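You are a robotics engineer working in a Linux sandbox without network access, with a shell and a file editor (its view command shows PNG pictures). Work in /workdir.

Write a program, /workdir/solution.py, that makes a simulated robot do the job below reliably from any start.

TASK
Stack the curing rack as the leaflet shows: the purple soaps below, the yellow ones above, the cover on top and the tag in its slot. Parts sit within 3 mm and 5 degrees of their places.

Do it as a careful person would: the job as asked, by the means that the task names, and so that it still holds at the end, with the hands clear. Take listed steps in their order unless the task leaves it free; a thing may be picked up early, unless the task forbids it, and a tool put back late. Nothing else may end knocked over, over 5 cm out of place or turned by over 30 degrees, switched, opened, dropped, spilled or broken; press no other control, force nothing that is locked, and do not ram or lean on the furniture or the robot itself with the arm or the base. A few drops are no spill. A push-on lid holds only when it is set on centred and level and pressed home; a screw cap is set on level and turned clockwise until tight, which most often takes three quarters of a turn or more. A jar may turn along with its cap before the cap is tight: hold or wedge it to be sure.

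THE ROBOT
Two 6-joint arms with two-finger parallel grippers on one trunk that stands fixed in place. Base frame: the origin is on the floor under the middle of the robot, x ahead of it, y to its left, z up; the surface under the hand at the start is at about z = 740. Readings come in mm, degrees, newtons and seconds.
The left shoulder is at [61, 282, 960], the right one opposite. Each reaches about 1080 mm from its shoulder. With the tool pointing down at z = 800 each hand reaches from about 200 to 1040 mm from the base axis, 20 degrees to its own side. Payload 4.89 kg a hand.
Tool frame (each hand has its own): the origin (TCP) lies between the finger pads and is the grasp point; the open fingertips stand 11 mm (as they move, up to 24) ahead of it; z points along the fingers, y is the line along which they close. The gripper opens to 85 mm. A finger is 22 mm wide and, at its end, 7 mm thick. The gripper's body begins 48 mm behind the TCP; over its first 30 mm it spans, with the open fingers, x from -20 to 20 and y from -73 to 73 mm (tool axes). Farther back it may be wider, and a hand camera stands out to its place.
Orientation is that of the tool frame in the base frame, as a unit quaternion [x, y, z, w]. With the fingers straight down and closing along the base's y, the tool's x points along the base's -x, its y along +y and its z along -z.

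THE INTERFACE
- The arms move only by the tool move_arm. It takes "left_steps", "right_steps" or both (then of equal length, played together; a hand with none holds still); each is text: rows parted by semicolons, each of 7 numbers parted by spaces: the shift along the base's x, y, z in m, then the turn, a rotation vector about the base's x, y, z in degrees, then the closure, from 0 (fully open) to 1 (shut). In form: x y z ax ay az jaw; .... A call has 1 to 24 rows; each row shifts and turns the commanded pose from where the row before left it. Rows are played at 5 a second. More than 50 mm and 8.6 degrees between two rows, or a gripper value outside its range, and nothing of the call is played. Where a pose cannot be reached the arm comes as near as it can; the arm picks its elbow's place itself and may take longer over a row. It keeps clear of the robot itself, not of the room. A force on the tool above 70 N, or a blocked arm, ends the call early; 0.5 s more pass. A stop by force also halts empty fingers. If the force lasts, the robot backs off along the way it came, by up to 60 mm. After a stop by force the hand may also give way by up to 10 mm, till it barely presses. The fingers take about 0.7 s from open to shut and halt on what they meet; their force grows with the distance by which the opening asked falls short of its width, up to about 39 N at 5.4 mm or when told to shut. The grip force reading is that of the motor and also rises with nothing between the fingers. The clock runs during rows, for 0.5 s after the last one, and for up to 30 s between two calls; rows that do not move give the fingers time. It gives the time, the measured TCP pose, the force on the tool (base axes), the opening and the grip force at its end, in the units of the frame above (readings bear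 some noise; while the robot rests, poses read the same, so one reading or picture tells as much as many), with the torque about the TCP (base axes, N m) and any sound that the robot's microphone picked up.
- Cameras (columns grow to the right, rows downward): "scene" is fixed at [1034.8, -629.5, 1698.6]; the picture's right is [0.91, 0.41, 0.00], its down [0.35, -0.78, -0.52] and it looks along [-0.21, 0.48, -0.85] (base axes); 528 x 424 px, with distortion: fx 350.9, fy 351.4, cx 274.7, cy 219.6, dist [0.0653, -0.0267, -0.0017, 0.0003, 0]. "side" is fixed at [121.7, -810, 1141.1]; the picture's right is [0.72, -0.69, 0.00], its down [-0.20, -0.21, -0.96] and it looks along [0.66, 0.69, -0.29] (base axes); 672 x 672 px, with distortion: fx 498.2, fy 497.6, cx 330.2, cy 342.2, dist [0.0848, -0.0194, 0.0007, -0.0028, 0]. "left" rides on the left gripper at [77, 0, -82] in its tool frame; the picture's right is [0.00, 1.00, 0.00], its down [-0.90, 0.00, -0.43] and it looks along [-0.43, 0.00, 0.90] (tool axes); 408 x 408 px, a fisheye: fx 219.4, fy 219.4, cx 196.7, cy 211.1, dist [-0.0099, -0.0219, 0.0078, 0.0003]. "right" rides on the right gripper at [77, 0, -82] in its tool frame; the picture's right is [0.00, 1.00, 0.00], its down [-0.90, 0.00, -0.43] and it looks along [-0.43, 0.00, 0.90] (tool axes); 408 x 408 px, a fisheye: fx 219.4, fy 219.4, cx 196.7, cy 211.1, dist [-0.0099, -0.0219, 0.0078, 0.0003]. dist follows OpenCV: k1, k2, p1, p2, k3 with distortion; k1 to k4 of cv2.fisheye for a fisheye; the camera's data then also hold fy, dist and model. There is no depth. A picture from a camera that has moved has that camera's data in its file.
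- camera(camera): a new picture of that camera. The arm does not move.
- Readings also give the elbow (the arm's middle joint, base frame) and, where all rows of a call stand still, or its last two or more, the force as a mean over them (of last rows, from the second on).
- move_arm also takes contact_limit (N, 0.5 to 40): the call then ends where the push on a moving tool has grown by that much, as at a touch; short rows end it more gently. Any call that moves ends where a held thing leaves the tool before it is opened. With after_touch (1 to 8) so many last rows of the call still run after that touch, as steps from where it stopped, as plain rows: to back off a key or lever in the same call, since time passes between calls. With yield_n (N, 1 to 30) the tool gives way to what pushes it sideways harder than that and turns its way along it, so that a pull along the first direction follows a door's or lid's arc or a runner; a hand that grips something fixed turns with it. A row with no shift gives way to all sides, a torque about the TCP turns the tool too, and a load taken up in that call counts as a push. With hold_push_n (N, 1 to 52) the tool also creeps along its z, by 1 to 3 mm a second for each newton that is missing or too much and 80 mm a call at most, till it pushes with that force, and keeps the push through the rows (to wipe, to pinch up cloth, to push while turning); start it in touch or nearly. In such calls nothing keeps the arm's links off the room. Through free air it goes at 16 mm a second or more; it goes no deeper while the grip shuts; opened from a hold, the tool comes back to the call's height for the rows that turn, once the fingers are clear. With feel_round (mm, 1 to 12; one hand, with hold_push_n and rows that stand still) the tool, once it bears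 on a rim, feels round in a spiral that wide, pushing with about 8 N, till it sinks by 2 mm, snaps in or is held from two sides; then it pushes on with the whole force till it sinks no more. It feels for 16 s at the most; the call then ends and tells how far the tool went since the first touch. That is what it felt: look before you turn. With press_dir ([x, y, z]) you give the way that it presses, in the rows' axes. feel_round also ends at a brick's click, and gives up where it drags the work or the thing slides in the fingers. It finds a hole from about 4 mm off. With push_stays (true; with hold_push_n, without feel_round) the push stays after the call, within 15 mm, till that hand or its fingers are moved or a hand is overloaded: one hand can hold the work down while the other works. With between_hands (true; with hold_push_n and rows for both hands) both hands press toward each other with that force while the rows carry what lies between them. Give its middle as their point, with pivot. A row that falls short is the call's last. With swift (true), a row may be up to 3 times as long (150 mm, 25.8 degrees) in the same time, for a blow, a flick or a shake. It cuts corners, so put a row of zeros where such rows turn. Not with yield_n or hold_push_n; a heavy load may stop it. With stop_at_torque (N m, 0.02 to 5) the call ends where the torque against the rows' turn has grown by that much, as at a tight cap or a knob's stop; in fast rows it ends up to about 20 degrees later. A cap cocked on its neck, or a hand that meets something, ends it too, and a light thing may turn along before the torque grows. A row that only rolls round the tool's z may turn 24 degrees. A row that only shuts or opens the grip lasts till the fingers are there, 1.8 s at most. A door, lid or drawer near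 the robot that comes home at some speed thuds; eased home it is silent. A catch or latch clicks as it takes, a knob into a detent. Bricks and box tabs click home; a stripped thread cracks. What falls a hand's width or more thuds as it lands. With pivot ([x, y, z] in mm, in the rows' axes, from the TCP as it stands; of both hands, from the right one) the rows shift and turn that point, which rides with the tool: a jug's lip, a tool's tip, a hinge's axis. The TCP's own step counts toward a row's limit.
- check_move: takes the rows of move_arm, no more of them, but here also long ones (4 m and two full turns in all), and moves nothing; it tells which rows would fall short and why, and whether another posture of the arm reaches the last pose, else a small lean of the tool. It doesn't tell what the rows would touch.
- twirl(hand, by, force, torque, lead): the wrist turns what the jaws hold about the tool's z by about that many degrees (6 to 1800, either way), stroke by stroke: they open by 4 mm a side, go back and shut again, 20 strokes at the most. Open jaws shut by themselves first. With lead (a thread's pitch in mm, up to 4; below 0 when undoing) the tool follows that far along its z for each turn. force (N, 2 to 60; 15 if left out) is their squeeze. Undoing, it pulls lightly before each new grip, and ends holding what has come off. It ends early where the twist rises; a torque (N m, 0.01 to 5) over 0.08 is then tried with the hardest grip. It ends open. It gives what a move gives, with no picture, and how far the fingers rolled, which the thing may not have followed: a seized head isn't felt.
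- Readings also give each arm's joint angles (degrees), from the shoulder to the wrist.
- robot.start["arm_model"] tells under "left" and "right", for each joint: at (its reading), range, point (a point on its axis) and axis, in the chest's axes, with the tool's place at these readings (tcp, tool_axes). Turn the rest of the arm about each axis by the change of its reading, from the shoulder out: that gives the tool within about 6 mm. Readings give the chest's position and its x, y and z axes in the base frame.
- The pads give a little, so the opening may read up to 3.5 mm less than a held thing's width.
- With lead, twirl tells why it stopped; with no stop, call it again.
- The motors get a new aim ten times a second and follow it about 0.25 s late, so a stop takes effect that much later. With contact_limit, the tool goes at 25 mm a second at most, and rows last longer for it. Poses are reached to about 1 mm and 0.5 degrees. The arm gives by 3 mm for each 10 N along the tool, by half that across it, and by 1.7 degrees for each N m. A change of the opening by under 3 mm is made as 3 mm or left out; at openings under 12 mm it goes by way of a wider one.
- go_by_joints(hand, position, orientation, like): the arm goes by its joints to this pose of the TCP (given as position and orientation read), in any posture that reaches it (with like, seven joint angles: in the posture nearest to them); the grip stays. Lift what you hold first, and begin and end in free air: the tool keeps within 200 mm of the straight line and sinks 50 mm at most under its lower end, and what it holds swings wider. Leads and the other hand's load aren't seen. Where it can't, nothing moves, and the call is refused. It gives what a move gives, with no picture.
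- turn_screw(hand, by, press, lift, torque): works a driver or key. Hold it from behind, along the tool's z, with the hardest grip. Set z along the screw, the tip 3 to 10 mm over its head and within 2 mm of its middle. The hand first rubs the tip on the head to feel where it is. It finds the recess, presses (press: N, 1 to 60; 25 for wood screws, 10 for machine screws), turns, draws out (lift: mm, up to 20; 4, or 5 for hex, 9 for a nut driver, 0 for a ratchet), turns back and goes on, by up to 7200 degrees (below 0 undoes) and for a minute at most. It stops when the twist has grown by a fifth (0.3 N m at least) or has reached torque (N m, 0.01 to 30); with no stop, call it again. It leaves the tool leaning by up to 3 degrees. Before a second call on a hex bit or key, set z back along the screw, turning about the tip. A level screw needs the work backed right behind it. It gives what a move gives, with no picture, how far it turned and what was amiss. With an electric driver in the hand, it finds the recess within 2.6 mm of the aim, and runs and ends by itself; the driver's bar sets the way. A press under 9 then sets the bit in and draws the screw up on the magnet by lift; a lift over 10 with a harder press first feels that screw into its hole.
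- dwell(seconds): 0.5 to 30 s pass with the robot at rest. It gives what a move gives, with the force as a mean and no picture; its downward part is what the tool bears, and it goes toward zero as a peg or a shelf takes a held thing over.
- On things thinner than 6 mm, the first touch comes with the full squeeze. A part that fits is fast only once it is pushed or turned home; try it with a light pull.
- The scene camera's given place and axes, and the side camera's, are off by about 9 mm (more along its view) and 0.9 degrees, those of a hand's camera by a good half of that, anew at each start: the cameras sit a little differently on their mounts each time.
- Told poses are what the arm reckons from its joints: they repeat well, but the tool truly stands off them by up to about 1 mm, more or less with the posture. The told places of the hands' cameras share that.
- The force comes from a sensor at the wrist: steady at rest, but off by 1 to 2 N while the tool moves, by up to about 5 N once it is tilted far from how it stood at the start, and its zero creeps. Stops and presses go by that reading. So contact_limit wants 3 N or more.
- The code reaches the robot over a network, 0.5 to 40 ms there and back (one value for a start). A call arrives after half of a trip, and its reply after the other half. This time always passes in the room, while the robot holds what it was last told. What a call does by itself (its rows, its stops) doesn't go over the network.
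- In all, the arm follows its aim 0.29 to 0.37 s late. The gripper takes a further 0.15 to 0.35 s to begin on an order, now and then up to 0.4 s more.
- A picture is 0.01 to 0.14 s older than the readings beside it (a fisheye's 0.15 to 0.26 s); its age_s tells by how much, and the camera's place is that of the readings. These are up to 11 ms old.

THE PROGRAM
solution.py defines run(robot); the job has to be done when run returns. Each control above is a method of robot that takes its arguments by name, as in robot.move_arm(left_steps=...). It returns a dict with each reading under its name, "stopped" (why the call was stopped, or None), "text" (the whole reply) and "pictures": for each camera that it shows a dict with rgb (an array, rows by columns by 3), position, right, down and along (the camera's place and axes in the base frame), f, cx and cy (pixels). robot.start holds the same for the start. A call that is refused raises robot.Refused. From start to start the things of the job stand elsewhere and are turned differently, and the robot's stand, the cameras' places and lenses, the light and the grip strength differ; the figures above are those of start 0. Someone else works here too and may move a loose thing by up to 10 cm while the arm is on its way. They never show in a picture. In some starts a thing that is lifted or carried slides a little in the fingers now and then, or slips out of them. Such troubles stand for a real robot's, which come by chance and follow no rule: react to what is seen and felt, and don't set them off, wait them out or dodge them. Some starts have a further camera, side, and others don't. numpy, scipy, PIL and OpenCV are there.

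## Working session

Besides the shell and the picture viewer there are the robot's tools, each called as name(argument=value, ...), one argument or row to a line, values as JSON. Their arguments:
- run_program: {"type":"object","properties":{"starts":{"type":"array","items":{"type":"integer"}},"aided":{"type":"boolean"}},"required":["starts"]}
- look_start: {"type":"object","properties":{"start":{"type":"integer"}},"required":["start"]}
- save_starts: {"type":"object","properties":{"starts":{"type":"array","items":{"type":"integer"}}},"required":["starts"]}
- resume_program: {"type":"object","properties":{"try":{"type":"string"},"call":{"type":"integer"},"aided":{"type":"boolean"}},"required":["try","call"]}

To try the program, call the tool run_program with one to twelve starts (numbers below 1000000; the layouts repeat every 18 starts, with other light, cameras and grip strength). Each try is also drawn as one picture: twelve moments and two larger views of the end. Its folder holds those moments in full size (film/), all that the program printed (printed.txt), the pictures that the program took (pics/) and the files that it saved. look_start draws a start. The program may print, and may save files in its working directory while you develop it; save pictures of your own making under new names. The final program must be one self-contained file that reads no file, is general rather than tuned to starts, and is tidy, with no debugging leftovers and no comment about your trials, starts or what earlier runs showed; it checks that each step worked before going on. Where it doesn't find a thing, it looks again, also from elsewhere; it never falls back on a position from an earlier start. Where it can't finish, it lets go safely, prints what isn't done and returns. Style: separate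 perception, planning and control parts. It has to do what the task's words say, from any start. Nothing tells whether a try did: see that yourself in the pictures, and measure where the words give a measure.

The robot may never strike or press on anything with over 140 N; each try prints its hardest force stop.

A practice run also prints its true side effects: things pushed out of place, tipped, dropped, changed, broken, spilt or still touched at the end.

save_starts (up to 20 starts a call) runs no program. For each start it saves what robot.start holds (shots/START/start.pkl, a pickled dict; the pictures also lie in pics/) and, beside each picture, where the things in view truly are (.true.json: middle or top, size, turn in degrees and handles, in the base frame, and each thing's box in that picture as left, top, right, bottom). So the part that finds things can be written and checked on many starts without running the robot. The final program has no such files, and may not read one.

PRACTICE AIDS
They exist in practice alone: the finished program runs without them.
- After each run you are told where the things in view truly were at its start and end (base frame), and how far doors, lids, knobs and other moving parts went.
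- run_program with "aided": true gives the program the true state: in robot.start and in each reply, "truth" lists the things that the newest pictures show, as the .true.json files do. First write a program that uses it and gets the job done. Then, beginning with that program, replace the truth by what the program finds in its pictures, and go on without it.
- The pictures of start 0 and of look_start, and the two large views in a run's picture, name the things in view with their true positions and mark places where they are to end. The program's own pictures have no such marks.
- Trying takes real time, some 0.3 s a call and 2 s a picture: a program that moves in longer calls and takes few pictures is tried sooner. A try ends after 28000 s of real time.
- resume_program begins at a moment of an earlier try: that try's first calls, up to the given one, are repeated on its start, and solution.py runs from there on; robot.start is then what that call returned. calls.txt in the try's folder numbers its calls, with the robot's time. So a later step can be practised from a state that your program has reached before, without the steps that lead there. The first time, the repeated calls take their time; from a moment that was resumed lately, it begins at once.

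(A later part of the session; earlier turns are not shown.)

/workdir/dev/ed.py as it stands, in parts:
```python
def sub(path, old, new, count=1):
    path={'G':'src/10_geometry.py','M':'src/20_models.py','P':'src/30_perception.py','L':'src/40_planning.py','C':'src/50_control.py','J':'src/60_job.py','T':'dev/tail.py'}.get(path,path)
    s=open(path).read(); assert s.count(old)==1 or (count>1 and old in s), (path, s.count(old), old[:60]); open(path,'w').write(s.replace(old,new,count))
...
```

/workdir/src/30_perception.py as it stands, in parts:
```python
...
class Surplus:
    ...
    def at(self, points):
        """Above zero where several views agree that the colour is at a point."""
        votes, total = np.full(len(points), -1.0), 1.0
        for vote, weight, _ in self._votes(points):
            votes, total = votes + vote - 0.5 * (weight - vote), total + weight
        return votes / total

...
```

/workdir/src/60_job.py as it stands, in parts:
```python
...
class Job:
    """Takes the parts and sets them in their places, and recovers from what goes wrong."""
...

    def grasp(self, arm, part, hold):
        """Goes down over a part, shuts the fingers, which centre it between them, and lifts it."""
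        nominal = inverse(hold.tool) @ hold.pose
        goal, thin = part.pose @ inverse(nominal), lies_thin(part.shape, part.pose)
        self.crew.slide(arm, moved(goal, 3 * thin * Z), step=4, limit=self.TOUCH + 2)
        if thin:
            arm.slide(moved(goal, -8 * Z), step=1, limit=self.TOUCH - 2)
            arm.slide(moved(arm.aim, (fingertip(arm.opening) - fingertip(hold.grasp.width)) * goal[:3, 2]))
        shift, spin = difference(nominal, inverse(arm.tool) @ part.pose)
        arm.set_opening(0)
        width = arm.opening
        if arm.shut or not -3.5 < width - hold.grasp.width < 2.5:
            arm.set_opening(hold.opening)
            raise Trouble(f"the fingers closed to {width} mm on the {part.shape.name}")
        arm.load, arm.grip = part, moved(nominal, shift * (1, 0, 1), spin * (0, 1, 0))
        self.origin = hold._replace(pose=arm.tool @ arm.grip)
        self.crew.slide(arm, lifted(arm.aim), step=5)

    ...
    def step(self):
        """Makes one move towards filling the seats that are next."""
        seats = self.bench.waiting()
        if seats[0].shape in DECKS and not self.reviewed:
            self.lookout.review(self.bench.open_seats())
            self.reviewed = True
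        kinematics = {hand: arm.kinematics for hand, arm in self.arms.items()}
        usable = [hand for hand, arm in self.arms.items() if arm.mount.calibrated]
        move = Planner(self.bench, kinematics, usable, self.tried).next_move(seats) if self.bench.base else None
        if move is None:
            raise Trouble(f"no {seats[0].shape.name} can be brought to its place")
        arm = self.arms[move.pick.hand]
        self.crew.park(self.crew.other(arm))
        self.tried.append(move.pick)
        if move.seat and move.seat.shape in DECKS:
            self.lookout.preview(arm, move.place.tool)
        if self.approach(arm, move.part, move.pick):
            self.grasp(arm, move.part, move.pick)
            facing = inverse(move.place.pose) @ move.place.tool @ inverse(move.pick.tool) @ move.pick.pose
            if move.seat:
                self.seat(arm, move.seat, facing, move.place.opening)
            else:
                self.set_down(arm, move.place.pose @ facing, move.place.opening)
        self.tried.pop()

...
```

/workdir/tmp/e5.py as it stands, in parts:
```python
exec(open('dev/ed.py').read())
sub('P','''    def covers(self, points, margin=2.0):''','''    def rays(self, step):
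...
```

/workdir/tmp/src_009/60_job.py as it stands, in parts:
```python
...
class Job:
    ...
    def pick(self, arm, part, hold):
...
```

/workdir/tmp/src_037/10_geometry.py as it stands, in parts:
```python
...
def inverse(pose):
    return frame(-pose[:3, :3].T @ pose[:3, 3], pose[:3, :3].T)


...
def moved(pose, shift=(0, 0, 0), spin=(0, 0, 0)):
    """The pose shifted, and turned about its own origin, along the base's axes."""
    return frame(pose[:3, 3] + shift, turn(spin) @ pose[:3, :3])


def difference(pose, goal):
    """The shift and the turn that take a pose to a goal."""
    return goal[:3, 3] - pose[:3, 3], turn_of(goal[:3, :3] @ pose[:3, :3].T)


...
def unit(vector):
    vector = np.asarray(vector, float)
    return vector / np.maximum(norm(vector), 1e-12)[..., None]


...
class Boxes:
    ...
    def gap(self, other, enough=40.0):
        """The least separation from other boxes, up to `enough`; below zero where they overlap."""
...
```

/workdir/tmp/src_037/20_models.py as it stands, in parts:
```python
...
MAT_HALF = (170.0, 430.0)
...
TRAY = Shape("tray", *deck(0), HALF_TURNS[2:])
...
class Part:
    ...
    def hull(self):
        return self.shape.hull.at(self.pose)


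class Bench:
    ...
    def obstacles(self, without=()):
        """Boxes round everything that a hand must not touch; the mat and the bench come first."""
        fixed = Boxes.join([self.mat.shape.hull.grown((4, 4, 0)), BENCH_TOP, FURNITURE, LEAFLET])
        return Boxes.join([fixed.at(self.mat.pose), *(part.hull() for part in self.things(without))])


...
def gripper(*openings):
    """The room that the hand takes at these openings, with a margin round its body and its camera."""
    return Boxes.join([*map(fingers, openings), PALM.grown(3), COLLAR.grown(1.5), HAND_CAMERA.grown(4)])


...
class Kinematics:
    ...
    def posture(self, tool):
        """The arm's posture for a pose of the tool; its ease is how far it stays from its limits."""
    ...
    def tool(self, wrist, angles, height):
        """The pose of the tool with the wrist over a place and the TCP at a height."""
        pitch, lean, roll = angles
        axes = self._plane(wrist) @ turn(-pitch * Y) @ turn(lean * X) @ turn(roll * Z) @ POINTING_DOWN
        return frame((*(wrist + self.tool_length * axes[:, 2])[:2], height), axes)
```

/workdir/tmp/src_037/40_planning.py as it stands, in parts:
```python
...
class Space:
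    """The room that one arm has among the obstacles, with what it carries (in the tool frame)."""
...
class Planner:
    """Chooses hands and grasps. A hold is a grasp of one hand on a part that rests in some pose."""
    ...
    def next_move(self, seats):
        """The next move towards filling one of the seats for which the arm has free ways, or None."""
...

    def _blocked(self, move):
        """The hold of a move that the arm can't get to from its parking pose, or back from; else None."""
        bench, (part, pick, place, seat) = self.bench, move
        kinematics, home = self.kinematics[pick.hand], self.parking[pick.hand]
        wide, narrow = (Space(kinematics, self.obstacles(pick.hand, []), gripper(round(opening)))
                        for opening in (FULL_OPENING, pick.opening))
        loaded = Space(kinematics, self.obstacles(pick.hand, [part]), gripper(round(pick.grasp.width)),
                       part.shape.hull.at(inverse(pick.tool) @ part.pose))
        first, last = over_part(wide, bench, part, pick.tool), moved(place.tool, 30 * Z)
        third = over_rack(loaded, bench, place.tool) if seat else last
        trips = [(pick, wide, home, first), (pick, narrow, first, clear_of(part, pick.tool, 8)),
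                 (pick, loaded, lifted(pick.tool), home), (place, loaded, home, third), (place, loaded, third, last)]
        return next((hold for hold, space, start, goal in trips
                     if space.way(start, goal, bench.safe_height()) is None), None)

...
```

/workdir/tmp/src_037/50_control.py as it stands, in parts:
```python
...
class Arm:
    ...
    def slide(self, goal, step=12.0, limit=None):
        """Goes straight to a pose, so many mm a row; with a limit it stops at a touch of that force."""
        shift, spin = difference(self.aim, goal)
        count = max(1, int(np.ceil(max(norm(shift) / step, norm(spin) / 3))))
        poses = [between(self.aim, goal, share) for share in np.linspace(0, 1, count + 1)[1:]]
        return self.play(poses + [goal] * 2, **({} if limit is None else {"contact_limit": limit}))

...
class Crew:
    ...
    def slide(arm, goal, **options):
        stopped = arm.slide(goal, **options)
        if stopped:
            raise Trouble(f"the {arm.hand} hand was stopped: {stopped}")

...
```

```bash
cd /workdir
cat > tmp/e.py <<'EOF'
exec(open('dev/ed.py').read())
sub('L','''    def _blocked(self, move):''','''    def shove(self, part, pick):
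        """The shift that brings the tray in from the mat's edge, where a wall of it could catch on that edge."""
        mat, kinematics = self.bench.mat.pose, self.kinematics[pick.hand]
        own = inverse(mat) @ part.pose
        axis = np.abs(own[:2, 0]).argmax()
        inside, inward = MAT_HALF[axis] - abs(own[axis, 3]), -np.sign(own[axis, 3]) * mat[:3, axis]
        along_edge = abs(own[axis, 0]) > np.cos(np.radians(4)) and 36 < inside < 53
        if part.shape is not TRAY or not along_edge or abs(pick.tool[:3, 1] @ inward) < 0.9:
            return None
        space = Space(kinematics, self.obstacles(pick.hand, [part])[2:], gripper(round(pick.opening)),
                      part.shape.hull.at(inverse(pick.tool) @ part.pose))
        end = moved(pick.tool, (65 - inside) * inward)
        return (58 - inside) * inward if space.gap(end) > 0 and kinematics.posture(end).ease > 0 else None

    def _blocked(self, move):''')
sub('J','''    def grasp(self, arm, part, hold):
''','''    def push_along(self, arm, part, width, shift):
        """Pushes a part with the open fingers that stand to both sides of it, and centres them on it again."""
        start, way, play = arm.aim, unit(shift), (arm.opening - width) / 2
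        arm.slide(moved(start, shift + play * way), step=3, limit=self.TOUCH + 2)
        pushed = max(0.0, difference(start, arm.aim)[0] @ way - play) * way
        part.pose = moved(part.pose, pushed)
        self.crew.slide(arm, moved(start, pushed), step=3)

    def grasp(self, arm, part, hold, shove):
''')
sub('J','''        if thin:
            arm.slide(moved(goal, -8 * Z)''','''        if shove is not None:
            self.push_along(arm, part, hold.grasp.width, shove)
        if thin:
            arm.slide(moved(goal, -8 * Z)''')
sub('J','''        move = Planner(self.bench, kinematics, usable, self.tried).next_move(seats) if self.bench.base else None
''','''        planner = Planner(self.bench, kinematics, usable, self.tried)
        move = planner.next_move(seats) if self.bench.base else None
''')
sub('J','''            self.grasp(arm, move.part, move.pick)
''','''            self.grasp(arm, move.part, move.pick, planner.shove(move.part, move.pick))
''')
EOF
cat dev/ed.py; python3 tmp/e.py; grep -n "grasp" dev/tail.py dev/sim.py dev/fake.py | head -20; sed -n 1,200p src/30_perception.py
```

```text
def sub(path, old, new, count=1):
    path={'G':'src/10_geometry.py','M':'src/20_models.py','P':'src/30_perception.py','L':'src/40_planning.py','C':'src/50_control.py','J':'src/60_job.py','T':'dev/tail.py'}.get(path,path)
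    s=open(path).read(); assert s.count(old)==1 or (count>1 and old in s), (path, s.count(old), old[:60]); open(path,'w').write(s.replace(old,new,count))
def block(path, start, end, new):
    path={'G':'src/10_geometry.py','M':'src/20_models.py','P':'src/30_perception.py','L':'src/40_planning.py','C':'src/50_control.py','J':'src/60_job.py','T':'dev/tail.py'}.get(path,path)
    s=open(path).read(); a=s.index(start); b=s.index(end,a) if end else len(s); open(path,'w').write(s[:a]+new+s[b:])
dev/tail.py:67:    if m: _log(f'move [{_calls[0]}] t{_tm.time()-_t0:.0f}',m.part.shape.name,m.part.position.round(),m.seat and m.seat.name,m.pick.hand,m.pick.grasp.width,m.pick.tool[:3,2],m.place.tool[:3,2],f'cpu{_tm.process_time()-t:.0f}')
dev/tail.py:91:_grasp=Job.grasp
dev/tail.py:93:    _inj['at']=None; _grasp(self,arm,part,hold)
dev/tail.py:97:Job.grasp=_gr
dev/sim.py:31:_g=Job.grasp
dev/sim.py:32:def _grasp(s,arm,part,hold): arm.robot.width=hold.grasp.width; _g(s,arm,part,hold)
dev/sim.py:33:Job.grasp=_grasp
dev/sim.py:48:        if VERBOSE[0] or m.part.shape is not seats[0].shape: OUT.append(f"{m.part.shape.name[:3]}{'' if m.seat else '>'} {m.pick.hand[0]}{m.pick.grasp.width:.0f} {tilt(m.pick.tool)}/{tilt(m.place.tool)}")
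dev/sim.py:55:        OUT.append('!'+str(a[0])[9:]+'@'+'/'.join(f.name for f in traceback.extract_tb(e.__traceback__)[1:-1])+(f' {m.part.shape.name[:3]} {m.pick.hand[0]}{m.pick.grasp.width:.0f} {tilt(m.pick.tool)}/{tilt(m.place.tool)}' if m else ''))
# ======================================================================================
# Perception: pictures in, poses of parts out
# ======================================================================================

MAT_HUE = (-0.22, -0.10)  # the logarithms of red and of blue over green


def ramp(values, low, high):
    return np.clip((values - low) / (high - low), 0, 1)


def sample(image, pixels):
    """The image's values between its pixels, zero outside of it."""
    flat = np.asarray(pixels, np.float32).reshape(-1, 2)
    padded = np.concatenate([flat, np.zeros((-len(flat) % 1024 + 1024, 2), np.float32)])
    values = cv2.remap(image, padded.reshape(-1, 1024, 2), None, cv2.INTER_LINEAR)
    return values.reshape(len(padded), -1)[:len(flat)].reshape(pixels.shape[:-1] + image.shape[2:])


def mat_pixels(red, blue, bright):
    """A mask of the pixels that show the mat: the greenest of the large areas, if its hue is about the mat's."""
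    lit = (bright > 45) & (np.abs(red - MAT_HUE[0]) < 0.3) & (np.abs(blue - MAT_HUE[1]) < 0.3)
    if lit.sum() < 4000:
        return np.zeros_like(lit)
    hue = np.sort(red[lit])[2000]
    for width in (0.06, 0.06, 0.06, 0.1):
        mat = lit & (np.abs(red - hue) < width)
        hue = np.median(red[mat])
    return mat & (hue < MAT_HUE[0] + 0.22)


def colour_maps(rgb, casts):
    """How much each pixel looks like each of the kit's colours.

    The mat gives the white balance; `casts` gathers what it has given in this camera's pictures.
    """
    smooth = cv2.GaussianBlur(rgb, (0, 0), 0.6)
    logs = np.log(smooth + 4)
    red, blue, bright = logs[..., 0] - logs[..., 1], logs[..., 2] - logs[..., 1], smooth.max(2)
    mat, level = mat_pixels(red, blue, bright), 110.0
    if mat.sum() > 2000:
        casts.append((np.median(red[mat]) - MAT_HUE[0], np.median(blue[mat]) - MAT_HUE[1]))
        level = np.median(bright[mat])
    if casts:
        red, blue = (hue - cast for hue, cast in zip((red, blue), np.median(casts, 0)))
    lit, warm = ramp(bright, 0.15 * level, 0.3 * level), ramp(red, -0.12, -0.04)
    maps = np.empty((GREEN + 1,) + red.shape, np.float32)
    maps[RED] = lit * ramp(red + 0.3 * blue, 0.16, 0.26) * ramp(-blue, -0.1, 0.0)
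    teal = lit * ramp(-red, 0.29, 0.39) * ramp(blue, -0.35, -0.2)
    maps[TEAL] = cv2.morphologyEx(teal, cv2.MORPH_CLOSE, np.ones((9, 9)))
    maps[PURPLE] = lit * warm * ramp(blue, -0.02, 0.1) * ramp(bright, 0.35 * level, 0.55 * level)
    maps[YELLOW] = lit * warm * ramp(-blue - 2.2 * red, 0.12, 0.35) * ramp(-blue, 0.18, 0.3)
    maps[GREEN] = lit * (1 - warm) * ramp(blue, -0.35, -0.25) * (1 - maps[TEAL])
    return maps


class Mount:
    """How a camera truly sits against where it is told to be, and the colour casts of its pictures."""

    def __init__(self):
        self.error = np.zeros(6)
        self.calibrated = False
        self.on_tool = None
        self.casts = []

    def riding(self, told, tool):
        """The told pose of a hand's camera, kept rigid against the tool so that both share their errors."""
        if self.on_tool is None:
            self.on_tool = inverse(tool) @ told
        return tool @ self.on_tool

    def pose(self, error=None):
        error = self.error if error is None else error
        return frame(error[:3], turn(error[3:]))


class View:
    """One picture. For a hand's camera it also knows where the hand's own fingers hide things."""

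    FIELD = np.radians(59.0)

    def __init__(self, picture, mount, tool=None, opening=FULL_OPENING):
        axes = np.column_stack([picture["right"], picture["down"], picture["along"]])
        told = frame(picture["position"], Rotation.from_matrix(axes).as_matrix())
        self.told = told if tool is None else mount.riding(told, tool)
        self.mount, self.tool = mount, tool
        self.focal = np.array([picture["f"], picture.get("fy", picture["f"])], float)
        self.centre = np.array([picture["cx"], picture["cy"]], float)
        self.fisheye = picture.get("model") == "fisheye"
        self.lens = np.concatenate([np.ravel(picture.get("dist", [])), np.zeros(5)])[:5]
        rgb = np.asarray(picture["rgb"], np.float32)
        self.colours = colour_maps(rgb, mount.casts)
        self.tones = cv2.GaussianBlur(np.sqrt(rgb + 10), (0, 0), 0.7)
        self.own = Boxes.join([] if tool is None else [fingers(round(opening)).at(tool), PALM.at(tool)])

    @property
    def pose(self):
        return self.told @ self.mount.pose()

    @property
    def eye(self):
        return self.pose[:3, 3]

    def project(self, points, pose=None):
        """The pixels of points; far outside the picture for those that are out of view."""
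        pose = self.pose if pose is None else pose
        local = (points - pose[:3, 3]) @ pose[:3, :3]
        off_axis = np.maximum(norm(local[..., :2]), 1e-9)
        angle = np.arctan2(off_axis, local[..., 2])
        k = self.lens
        if self.fisheye:
            s = angle ** 2
            radius = angle * (1 + s * (k[0] + s * (k[1] + s * (k[2] + s * k[3]))))
        else:
            s = np.tan(np.minimum(angle, 0.9)) ** 2
            radius = np.where(angle < 0.9, np.sqrt(s) * (1 + s * (k[0] + s * (k[1] + s * k[4]))), 10.0)
        return self.centre + self.focal * local[..., :2] * (radius / off_axis)[..., None]

    def rays(self, step):
        """The directions of every so many pixels of a hand camera's picture."""
        height, width = self.tones.shape[:2]
        grid = np.stack(np.meshgrid(np.arange(0, width, step), np.arange(0, height, step)), -1) + (step - 1) / 2
        flat, angles = (grid - self.centre) / self.focal, np.linspace(0, 1.4, 100)
        angle = np.interp(norm(flat), angles * np.polyval([*self.lens[3::-1], 1], angles ** 2), angles)[..., None]
        return np.concatenate([unit(flat) * np.sin(angle), np.cos(angle)], -1) @ self.pose[:3, :3].T

    def covers(self, points, margin=2.0):
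        """Which points lie in the picture and are not behind the hand's own fingers."""
        pixels, rays = self.project(points), unit(points - self.eye)
        size = np.array(self.tones.shape[1::-1])
        inside = (pixels > 3).all(1) & (pixels < size - 4).all(1) & (rays @ self.pose[:3, 2] > np.cos(self.FIELD))
        hidden = self.own.grown(margin).cast(self.eye, rays, np.zeros(len(self.own.half), bool))[0]
        return inside & (hidden > norm(points - self.eye))

    def open_area(self):
        """A mask of the pixels that show the room and not the hand."""
        height, width = self.tones.shape[:2]
        mask = np.ones((height, width), np.float32)
        if self.tool is not None:
            pixels = np.stack(np.meshgrid(np.arange(width), np.arange(height)), -1)
            mask[norm((pixels - self.centre) / self.focal) > self.FIELD - 0.03] = 0
            weights = np.linspace(0, 1, 5)[:, None, None, None]
            for corners in self.own.grown(3.0).corners().reshape(-1, 8, 3):
                points = (corners[:, None] * weights + corners * (1 - weights)).reshape(-1, 3)
                cv2.fillConvexPoly(mask, cv2.convexHull(self.project(points).astype(np.int32)), 0)
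        return mask


class Scene:
    """Parts gathered for casting rays at them."""

    def __init__(self, parts):
        self.boxes = Boxes.join(part.shape.boxes.at(part.pose) for part in parts)
        self.round = np.concatenate([part.shape.round for part in parts])
        self.colours = np.concatenate([part.shape.colours for part in parts] + [[-1]])

    def cast(self, eye, points):
        """Depth, colour and normal of what is first met on the way to each point."""
        depth, which, normal = self.boxes.cast(eye, unit(points - eye), self.round)
        return np.minimum(depth, 1e4), self.colours[which], normal


def visible_edges(part, view, others):
    """The points of a part's edges that a view should show, the ways across them in the picture,
    and whether the part's tell-tale colour begins there (1), ends there (-1) or neither (0)."""
    eye = view.eye
    outline = part.shape.outline(apply(inverse(part.pose), eye))
    outline = outline[view.covers(apply(part.pose, outline[:, 0]))]
    points, tangents = apply(part.pose, outline[:, 0]), outline[:, 1] @ part.pose[:3, :3].T
    distance = norm(points - eye)
    sideways = np.cross(tangents, unit(points - eye))
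    aside = unit(sideways) * (0.7 * distance / view.focal[0])[:, None]
    scene = Scene([part] + [other for other in others if other is not part])
    one, other = scene.cast(eye, points + aside), scene.cast(eye, points - aside)
    differs = (one[1] != other[1]) | ((one[2] * other[2]).sum(1) < 0.9) | (np.abs(one[0] - other[0]) > 12)
    keep = differs & (scene.cast(eye, points)[0] > distance - 0.8) & (norm(sideways) > 0.25)
    pixels = view.project(points)
    across = unit(view.project(points + 0.1 * tangents) - pixels)[:, ::-1] * (1, -1)
    across *= np.sign((across * (view.project(points + aside) - pixels)).sum(1))[:, None]
    begins = (one[1] == part.shape.key).astype(int) - (other[1] == part.shape.key)
    return part.shape.rounded(outline[keep], apply(inverse(part.pose), eye)), across[keep], begins[keep]


class Trace:
    """The contrast that a view shows along lines across the expected edges of a part.

    Neighbouring lines err alike, so all of a view's lines together count as WORTH at the most.
    """

    STEP = 0.5
    WORTH = 40

    def __init__(self, part, view, others, reach):
        self.part, self.view = part, view
        self.local, self.across, begins = visible_edges(part, view, others)
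        self.pixels = view.project(apply(part.pose, self.local))
        self.slack = np.maximum(0.8, 0.5 * view.focal[0] / norm(apply(part.pose, self.local) - view.eye))
        self.worth = np.full(len(self.local), self.WORTH / max(len(self.local), 100))
        self.offsets = np.arange(-reach - 0.5, reach + 0.6, self.STEP)
```

```bash
cd /workdir && sed -i 's/def _grasp(s,arm,part,hold): arm.robot.width=hold.grasp.width; _g(s,arm,part,hold)/def _grasp(s,arm,part,hold,shove): arm.robot.width=hold.grasp.width; shove is None or OUT.append(f"shove{norm(shove):.0f}"); _g(s,arm,part,hold,shove)/' dev/sim.py && sed -n 86,100p dev/tail.py && sed -n 200,480p src/30_perception.py
```

```text
    for a in self.arms.values(): _log('   hand',a.hand,a.tool[:3,3].round(1),a.tool[:3,2],a.tool[:3,1],a.opening,a.load and a.load.shape.name)
    _pk.dump({h:(a.tool,a.opening,a.grip) for h,a in self.arms.items()},open(f'h{_calls[0]:04d}.pkl','wb'))
    _fh(self)
Job.free_hands=_free
_run=run; _inj=dict(at=None,rng=None,count=0,rows=0)
_grasp=Job.grasp
def _gr(self,arm,part,hold):
    _inj['at']=None; _grasp(self,arm,part,hold)
    if _inj['rng'] is not None:
        n=_inj.setdefault(part.shape.name,0); p=INJECT.get(part.shape.name,INJECT['*']); p=p[min(n,len(p)-1)]; _inj[part.shape.name]+=1
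        if _inj['rng'].random()<p: _inj.update(at=_inj['rng'].random(),arm=arm)
Job.grasp=_gr
_follow=Arm.follow
def _fo(self,legs):
    if _inj['at'] is None or self.load is None: return _follow(self,legs)
        self.offsets = np.arange(-reach - 0.5, reach + 0.6, self.STEP)
        steps = np.arange(-reach - 1.5, reach + 1.6, self.STEP)
        lines = self.pixels[:, None] + steps[:, None] * self.across[:, None]
        along = self.across[:, None, ::-1] * (1, -1)
        tones = sum(sample(view.tones, lines + shift * along) for shift in (-1, 0, 1)) / 3
        self.contrast = norm(tones[:, 4:] - tones[:, :-4])
        lines, colour = lines[:, 2:-2], view.colours[part.shape.key]
        step = sample(colour, lines + 2 * self.across[:, None]) - sample(colour, lines - 2 * self.across[:, None])
        self.support = np.where(begins[:, None] != 0, 0.2 + 0.8 * ramp(begins[:, None] * step, 0.05, 0.4), 1.0)

    def offsets_for(self, pose, camera=None):
        """How far the edges would lie from where they were expected, for other poses."""
        return ((self.view.project(apply(pose, self.local), camera) - self.pixels) * self.across).sum(1)

    def peaks(self, reach):
        """The offset of the likeliest edge on each line, and a weight: zero where there is none."""
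        before, at, after = self.contrast[:, :-2], self.contrast[:, 1:-1], self.contrast[:, 2:]
        offsets = self.offsets[1:-1]
        merit = self.support[:, 1:-1] * at * (at >= before) * (at > after) * np.exp(-(offsets / reach) ** 2)
        rows, best = np.arange(len(at)), merit.argmax(1)
        before, at, after = before[rows, best], at[rows, best], after[rows, best]
        fine = 0.5 * self.STEP * (before - after) / np.minimum(before + after - 2 * at, -1e-6)
        weight = ramp(at, 0.25, 1.2) * self.support[rows, best + 1] * (merit[rows, best] > 0)
        return offsets[best] + np.clip(fine, -0.5, 0.5), weight


Fit = namedtuple("Fit", "pose share count")


def varied(pose, change, axes):
    return moved(pose, axes @ change[:3], axes @ change[3:])


def align(part, views, others, spread, axes):
    """Searches within the spread for the pose whose edges meet the most contrast."""
    traces = [Trace(part, view, others, 14) for view in views]
    contrast = np.concatenate([trace.contrast for trace in traces])
    if len(contrast) < 10:
        return part.pose
    merit = np.concatenate([trace.support for trace in traces]) * contrast / (contrast + 1.0)
    slopes = np.column_stack([np.concatenate([t.offsets_for(varied(part.pose, step, axes)) for t in traces])
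                              for step in 0.1 * np.diag(spread)]) / 0.1
    rows = np.arange(len(merit))[::1 + len(merit) // 300]
    dice = np.random.default_rng(0)
    elite = np.zeros((1, 6))
    for width, blur in ((1.0, 3.0), (0.4, 2.0), (0.2, 1.0), (0.08, 0.5), (0.04, 0.5)):
        smooth = cv2.GaussianBlur(merit, (21, 1), blur)
        tries = np.concatenate([elite, elite[dice.integers(len(elite), size=900)] + width * dice.normal(size=(900, 6))])
        columns = np.rint((tries @ slopes[rows].T - traces[0].offsets[0]) / Trace.STEP).astype(int)
        scores = smooth[rows, np.clip(columns, 0, merit.shape[1] - 1)].mean(1) - 0.002 * (tries ** 2).sum(1)
        elite = tries[np.argsort(-scores)[:12]]
    return varied(part.pose, elite[0] * spread, axes)


def fit(part, views, others, spread, axes=np.eye(3), search=True):
    """Fits a part to the edges in views. `spread`: how far off it may be, along and about the axes."""
    spread = np.asarray(spread, float)
    trial = Part(part.shape, part.pose)
    others = [other for other in others if other is not part]
    if search:
        trial.pose = align(trial, views, others, spread, axes)
    for reach in (2.5, 1.5, 1.2):
        traces = [Trace(trial, view, others, 3) for view in views]
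        seen, weight = (np.concatenate(v) for v in zip(*(trace.peaks(reach) for trace in traces)))
        if len(seen) < 10:
            return Fit(part.pose, 0.0, len(seen))
        slopes = np.column_stack([np.concatenate([t.offsets_for(varied(trial.pose, step, axes)) for t in traces])
                                  for step in 0.01 * np.eye(6)]) / 0.01
        strayed = np.concatenate([axes.T @ v for v in difference(part.pose, trial.pose)])
        change, worth = np.zeros(6), np.concatenate([trace.worth for trace in traces])
        for _ in range(6):
            trust = worth * weight / (1 + ((slopes @ change - seen) / (0.35 * reach)) ** 2) ** 2
            change = np.linalg.solve(slopes.T * trust @ slopes + np.diag(spread ** -2),
                                     slopes.T @ (trust * seen) - strayed / spread ** 2)
        trial.pose = varied(trial.pose, change, axes)
    slack = np.concatenate([trace.slack for trace in traces])
    return Fit(trial.pose, np.mean((np.abs(slopes @ change - seen) < slack) & (weight > 0.1)), len(seen))


def calibrate(mount, part, views):
    """Finds the mount's error and the pose of a part that lies level on the mat from views of it.

    Returns the share of the part's edges that the views then bear out.
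    """
    level_ = frame((*part.position[:2], BENCH_HEIGHT + MAT_THICKNESS), turn(heading(part.pose[:3, 0]) * Z))
    spread, values = np.array([5, 5, 9, 0.5, 0.5, 0.5, 30, 30, 0.8, 0.15, 0.15, 5]), np.zeros(12)

    def misses(guess):
        camera, pose = mount.pose(guess[:6]), varied(level_, guess[6:], np.eye(3))
        return np.concatenate([trace.offsets_for(pose, trace.view.told @ camera) for trace in traces]) - seen

    mount.error, part.pose = values[:6], level_
    for doubt in ((6, 6, 8, 0.7, 0.7, 2), (3, 3, 3, 0.4, 0.4, 1), (1, 1, 1, 0.2, 0.2, 0.3)):
        traces = [Trace(Part(part.shape, fit(part, [view], [], doubt).pose), view, [], 3) for view in views]
        seen, weight = (np.concatenate(v) for v in zip(*(trace.peaks(1.5) for trace in traces)))
        worth = np.concatenate([trace.worth for trace in traces])
        for tolerance in (10.0, 5.0, 3.0, 2.0, 1.5, 1.5):
            miss = misses(values)
            slopes = np.column_stack([misses(values + step) - miss for step in 0.01 * np.eye(12)]) / 0.01
            trust = worth * weight / (1 + (miss / tolerance) ** 2) ** 2
            values = values - np.linalg.solve(slopes.T * trust @ slopes + np.diag(spread ** -2),
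                                              slopes.T @ (trust * miss) + values / spread ** 2)
        mount.error, part.pose = values[:6], varied(level_, values[6:], np.eye(3))
    return np.mean((np.abs(misses(values)) < 1.0) & (weight > 0.1))


def colour_shown(part, views, others):
    """How much of its colour the views show at the part's visible marks: those on it and those beside it."""
    shape, shown = part.shape, ([], [])
    alone, scene = Scene([part]), Scene([part] + [other for other in others if other is not part])
    for view in views:
        for marks, values in zip((shape.inside, shape.beside), shown):
            points = apply(part.pose, marks)
            points = points[view.covers(points)]
            depth, colour, _ = scene.cast(view.eye, points)
            expected = colour == shape.key
            if marks is shape.inside:
                expected &= depth > alone.cast(view.eye, points)[0] - 0.1
            else:
                expected = ~expected
            values.extend(sample(view.colours[shape.key], view.project(points[expected])))
    return shown


def likeness(part, views, others):
    """How much more of its colour the views show on a part than beside it."""
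    on, beside = colour_shown(part, views, others)
    return np.mean(on or [0]) - np.mean(beside or [0])


def gone(part, views, others):
    """Whether views that ought to show a part well show something else there."""
    on, beside = colour_shown(part, views, others)
    return len(on) >= 80 and np.mean(on) - np.mean(beside or [0]) < (0.05 if part.shape is TAG else 0.25)


class Volume:
    """The colours that views agree on, on a grid over the bench. Where one sees the mat, there is air."""

    def __init__(self, views, pose, half, heights, step, farthest):
        self.pose, self.heights, self.step = pose, np.asarray(heights, float), step
        self.xs, self.ys = (np.arange(-h, h, step) for h in half)
        self.colours = np.zeros((GREEN + 1, len(heights), len(self.xs), len(self.ys)), np.float32)
        self.seen = np.zeros_like(self.colours[0])
        grid = np.stack(np.meshgrid(self.xs, self.ys, [0.0], indexing="ij"), -1)[:, :, 0]
        for level_, height in enumerate(heights):
            points, total, empty = apply(pose, grid + height * Z), 0.3, 0.0
            for view in views:
                pixels = view.project(points)
                weight = sample(view.open_area, pixels) * ramp(-norm(points - view.eye) / farthest, -1, -0.7)
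                weight *= 0.4 if view.tool is None else 1.0
                total = total + weight
                shown = np.array([weight * sample(image, pixels) for image in view.colours])
                self.colours[:, level_] += shown
                empty = np.maximum(empty, shown[GREEN])
            self.colours[:, level_] /= total
            self.seen[level_] = 1 - 0.3 / total
            self.colours[[RED, PURPLE, YELLOW], level_] *= 1 - 0.8 * empty

    def matches(self, colour, inside, beside, yaws, count, apart):
        """The best places for a pattern of points, as (score, pose); none nearer to another than `apart`."""
        pad = int(norm(np.concatenate([inside, beside])[:, :2]).max() / self.step) + 2
        layers = np.pad(self.colours[colour], ((0, 0), (pad, pad), (pad, pad)))
        rows, columns = len(self.xs), len(self.ys)
        scores = np.zeros((len(yaws), rows, columns), np.float32)
        for score, yaw in zip(scores, yaws):
            for points, sign in ((inside, 1), (beside, -1)):
                cells = np.rint(points @ turn(yaw * Z).T / self.step).astype(int) + pad
                levels = np.abs(points[:, 2:] - self.heights).argmin(1)
                total = np.zeros_like(score)
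                for k, (i, j, _) in zip(levels, cells):
                    total += layers[k, i:i + rows, j:j + columns]
                score += sign * total / len(points)
        best, found = scores.max(0), []
        for _ in range(count):
            i, j = np.unravel_index(best.argmax(), best.shape)
            place = frame((self.xs[i], self.ys[j], 0), turn(yaws[scores[:, i, j].argmax()] * Z))
            found.append((best[i, j], self.pose @ place))
            best[np.hypot(self.xs[:, None] - self.xs[i], self.ys - self.ys[j]) < apart] = -1
        return found


def find_mat(views):
    """The pose of the mat's middle with its x away from the robot, or None where it isn't seen.

    It is the rectangle within reach that holds the most green and is seen to have none round it.
    """
    volume = Volume(views, frame((700, 0, BENCH_HEIGHT + MAT_THICKNESS)), (650, 1100), [0], 6.0, 4000)
    green = 2 * volume.colours[GREEN, 0] - volume.seen[0]
    in_reach = np.hypot(volume.xs[:, None] + volume.pose[0, 3], volume.ys) < 1050
    offsets = volume.step * (np.indices((175, 175)).transpose(1, 2, 0) - 87)
    found = []
    for yaw in np.arange(-90, 90, 1.0):
        outside = (np.abs(offsets @ turn(yaw * Z)[:2, :2]) - MAT_HALF).max(2)
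        on, beside = ramp(-outside, -3, 3), ramp(outside, -3, 3) * (outside < 50)
        pattern = (on / on.sum() - beside / beside.sum()).astype(np.float32)
        scores = in_reach * cv2.filter2D(green, -1, pattern, borderType=cv2.BORDER_CONSTANT)
        i, j = np.unravel_index(scores.argmax(), scores.shape)
        found.append((scores[i, j], volume.pose @ frame((volume.xs[i], volume.ys[j], 0), turn(yaw * Z))))
    score, pose = max(found, key=lambda match: match[0])
    if score < 0.3:
        return None
    return pose if pose[:2, 0] @ pose[:2, 3] > 0 else pose @ HALF_TURNS[2]


def proposals(shape, volume):
    """Poses in which a kind of part may be resting in a volume, the likeliest first."""
    found, above = [], 1e3 * Z
    for stance in shape.stances:
        scene = Scene([Part(shape, stance)])
        inside, beside = apply(stance, shape.inside), apply(stance, shape.beside)
        inside = inside[scene.cast(above, inside)[1] == shape.key]
        depth, colour, _ = scene.cast(above, beside)
        beside = beside[((colour != shape.key) | (depth > norm(beside - above))) & (beside[:, 2] > 3)]
        whole = 360 if shape is BASE else 1 if shape is POST and stance[2, 2] > 0.9 else 180
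        yaws = np.arange(0, whole, 4 if shape in DECKS else 10)
        found += [(score, pose @ stance)
                  for score, pose in volume.matches(shape.key, inside - 3 * Z, beside - 3 * Z, yaws, 30, 10)]
    found.sort(key=lambda match: -match[0])
    return [pose for score, pose in found if score > max(0.04, 0.35 * found[0][0])]


class Surplus:
    """What views show of a colour, over the bench, beyond what the known things account for."""

    def __init__(self, views, bench, colour):
        scene, self.layers = Scene(bench.things() + [bench.mat, Part(WORKTOP, bench.mat.pose)]), []
        for view in views:
            rays, size = view.rays(2), view.tones.shape[1::-1]
            depth, met, _ = scene.cast(view.eye, view.eye + rays.reshape(-1, 3))
            depth, met = (cv2.resize(image.reshape(rays.shape[:2]).astype(np.float32), size,
                                     interpolation=cv2.INTER_NEAREST) for image in (depth, met == colour))
            shown = view.colours[colour]
            weight = view.open_area * (depth < 1000) * (1 - shown * cv2.dilate(met, np.ones((5, 5))))
            vote = shown - (1 - shown) * (0.5 + 0.5 * view.colours[GREEN])
            self.layers.append((view, np.dstack([vote * weight, weight, depth])))

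    def near(self, point, count=8):
        """The same, from those views only that show a point from nearest."""
        few = copy.copy(self)
        showing = [layer for layer in self.layers if layer[0].covers(point[None])[0]]
        few.layers = sorted(showing, key=lambda layer: norm(layer[0].eye - point))[:count]
        return few

    def _votes(self, points):
        """For each view: its vote on the colour at the points, that vote's weight, and the ways to its eye."""
        for view, layer in self.layers:
            vote, weight, depth = np.moveaxis(sample(layer, view.project(points)), -1, 0)
            ways = view.eye - points
            shown = norm(ways) < np.minimum(depth + 2, 600)
            yield shown * vote, shown * weight, ways

    def at(self, points):
        """Above zero where several views agree that the colour is at a point."""
        votes, total = np.full(len(points), -1.0), 1.0
        for vote, weight, _ in self._votes(points):
            votes, total = votes + vote - 0.5 * (weight - vote), total + weight
        return votes / total

    def covered(self, points, normals):
        """The votes of all the pixels that a surface would cover."""
        return sum((vote * np.maximum((ways * normals).sum(-1), 0) / norm(ways) ** 3).mean(-1)
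                   for vote, _, ways in self._votes(points))


def tumbled_proposals(shape, surplus, mat, spots=3):
    """Poses, at any height and slant, that fit a kind of part into the largest surpluses of its colour."""
    grid = apply(mat.pose, np.mgrid[-220:240:6, -610:610:6, -6:230:6].reshape(3, -1).T)
    values = surplus.at(grid)
    grid, values = grid[values > 0], values[values > 0]
    dice, found, reach = np.random.default_rng(0), [], 0.6 * shape.size.max()
    for _ in range(spots):
        if values.sum() < 1:
            break
        centres = grid[dice.choice(len(grid), 200, p=values / values.sum())]
        spot = max(centres, key=lambda centre: values @ (norm(grid - centre) < reach))
        inside = norm(grid - spot) < reach
        anchors = dice.choice(grid[inside], 24000 if shape in DECKS else 6000, p=values[inside] / values[inside].sum())
        found += settle(shape, surplus.near(spot), anchors, dice)
        grid, values = grid[~inside], values[~inside]
    return [pose for score, pose in sorted(found, key=lambda match: -match[0])]
```

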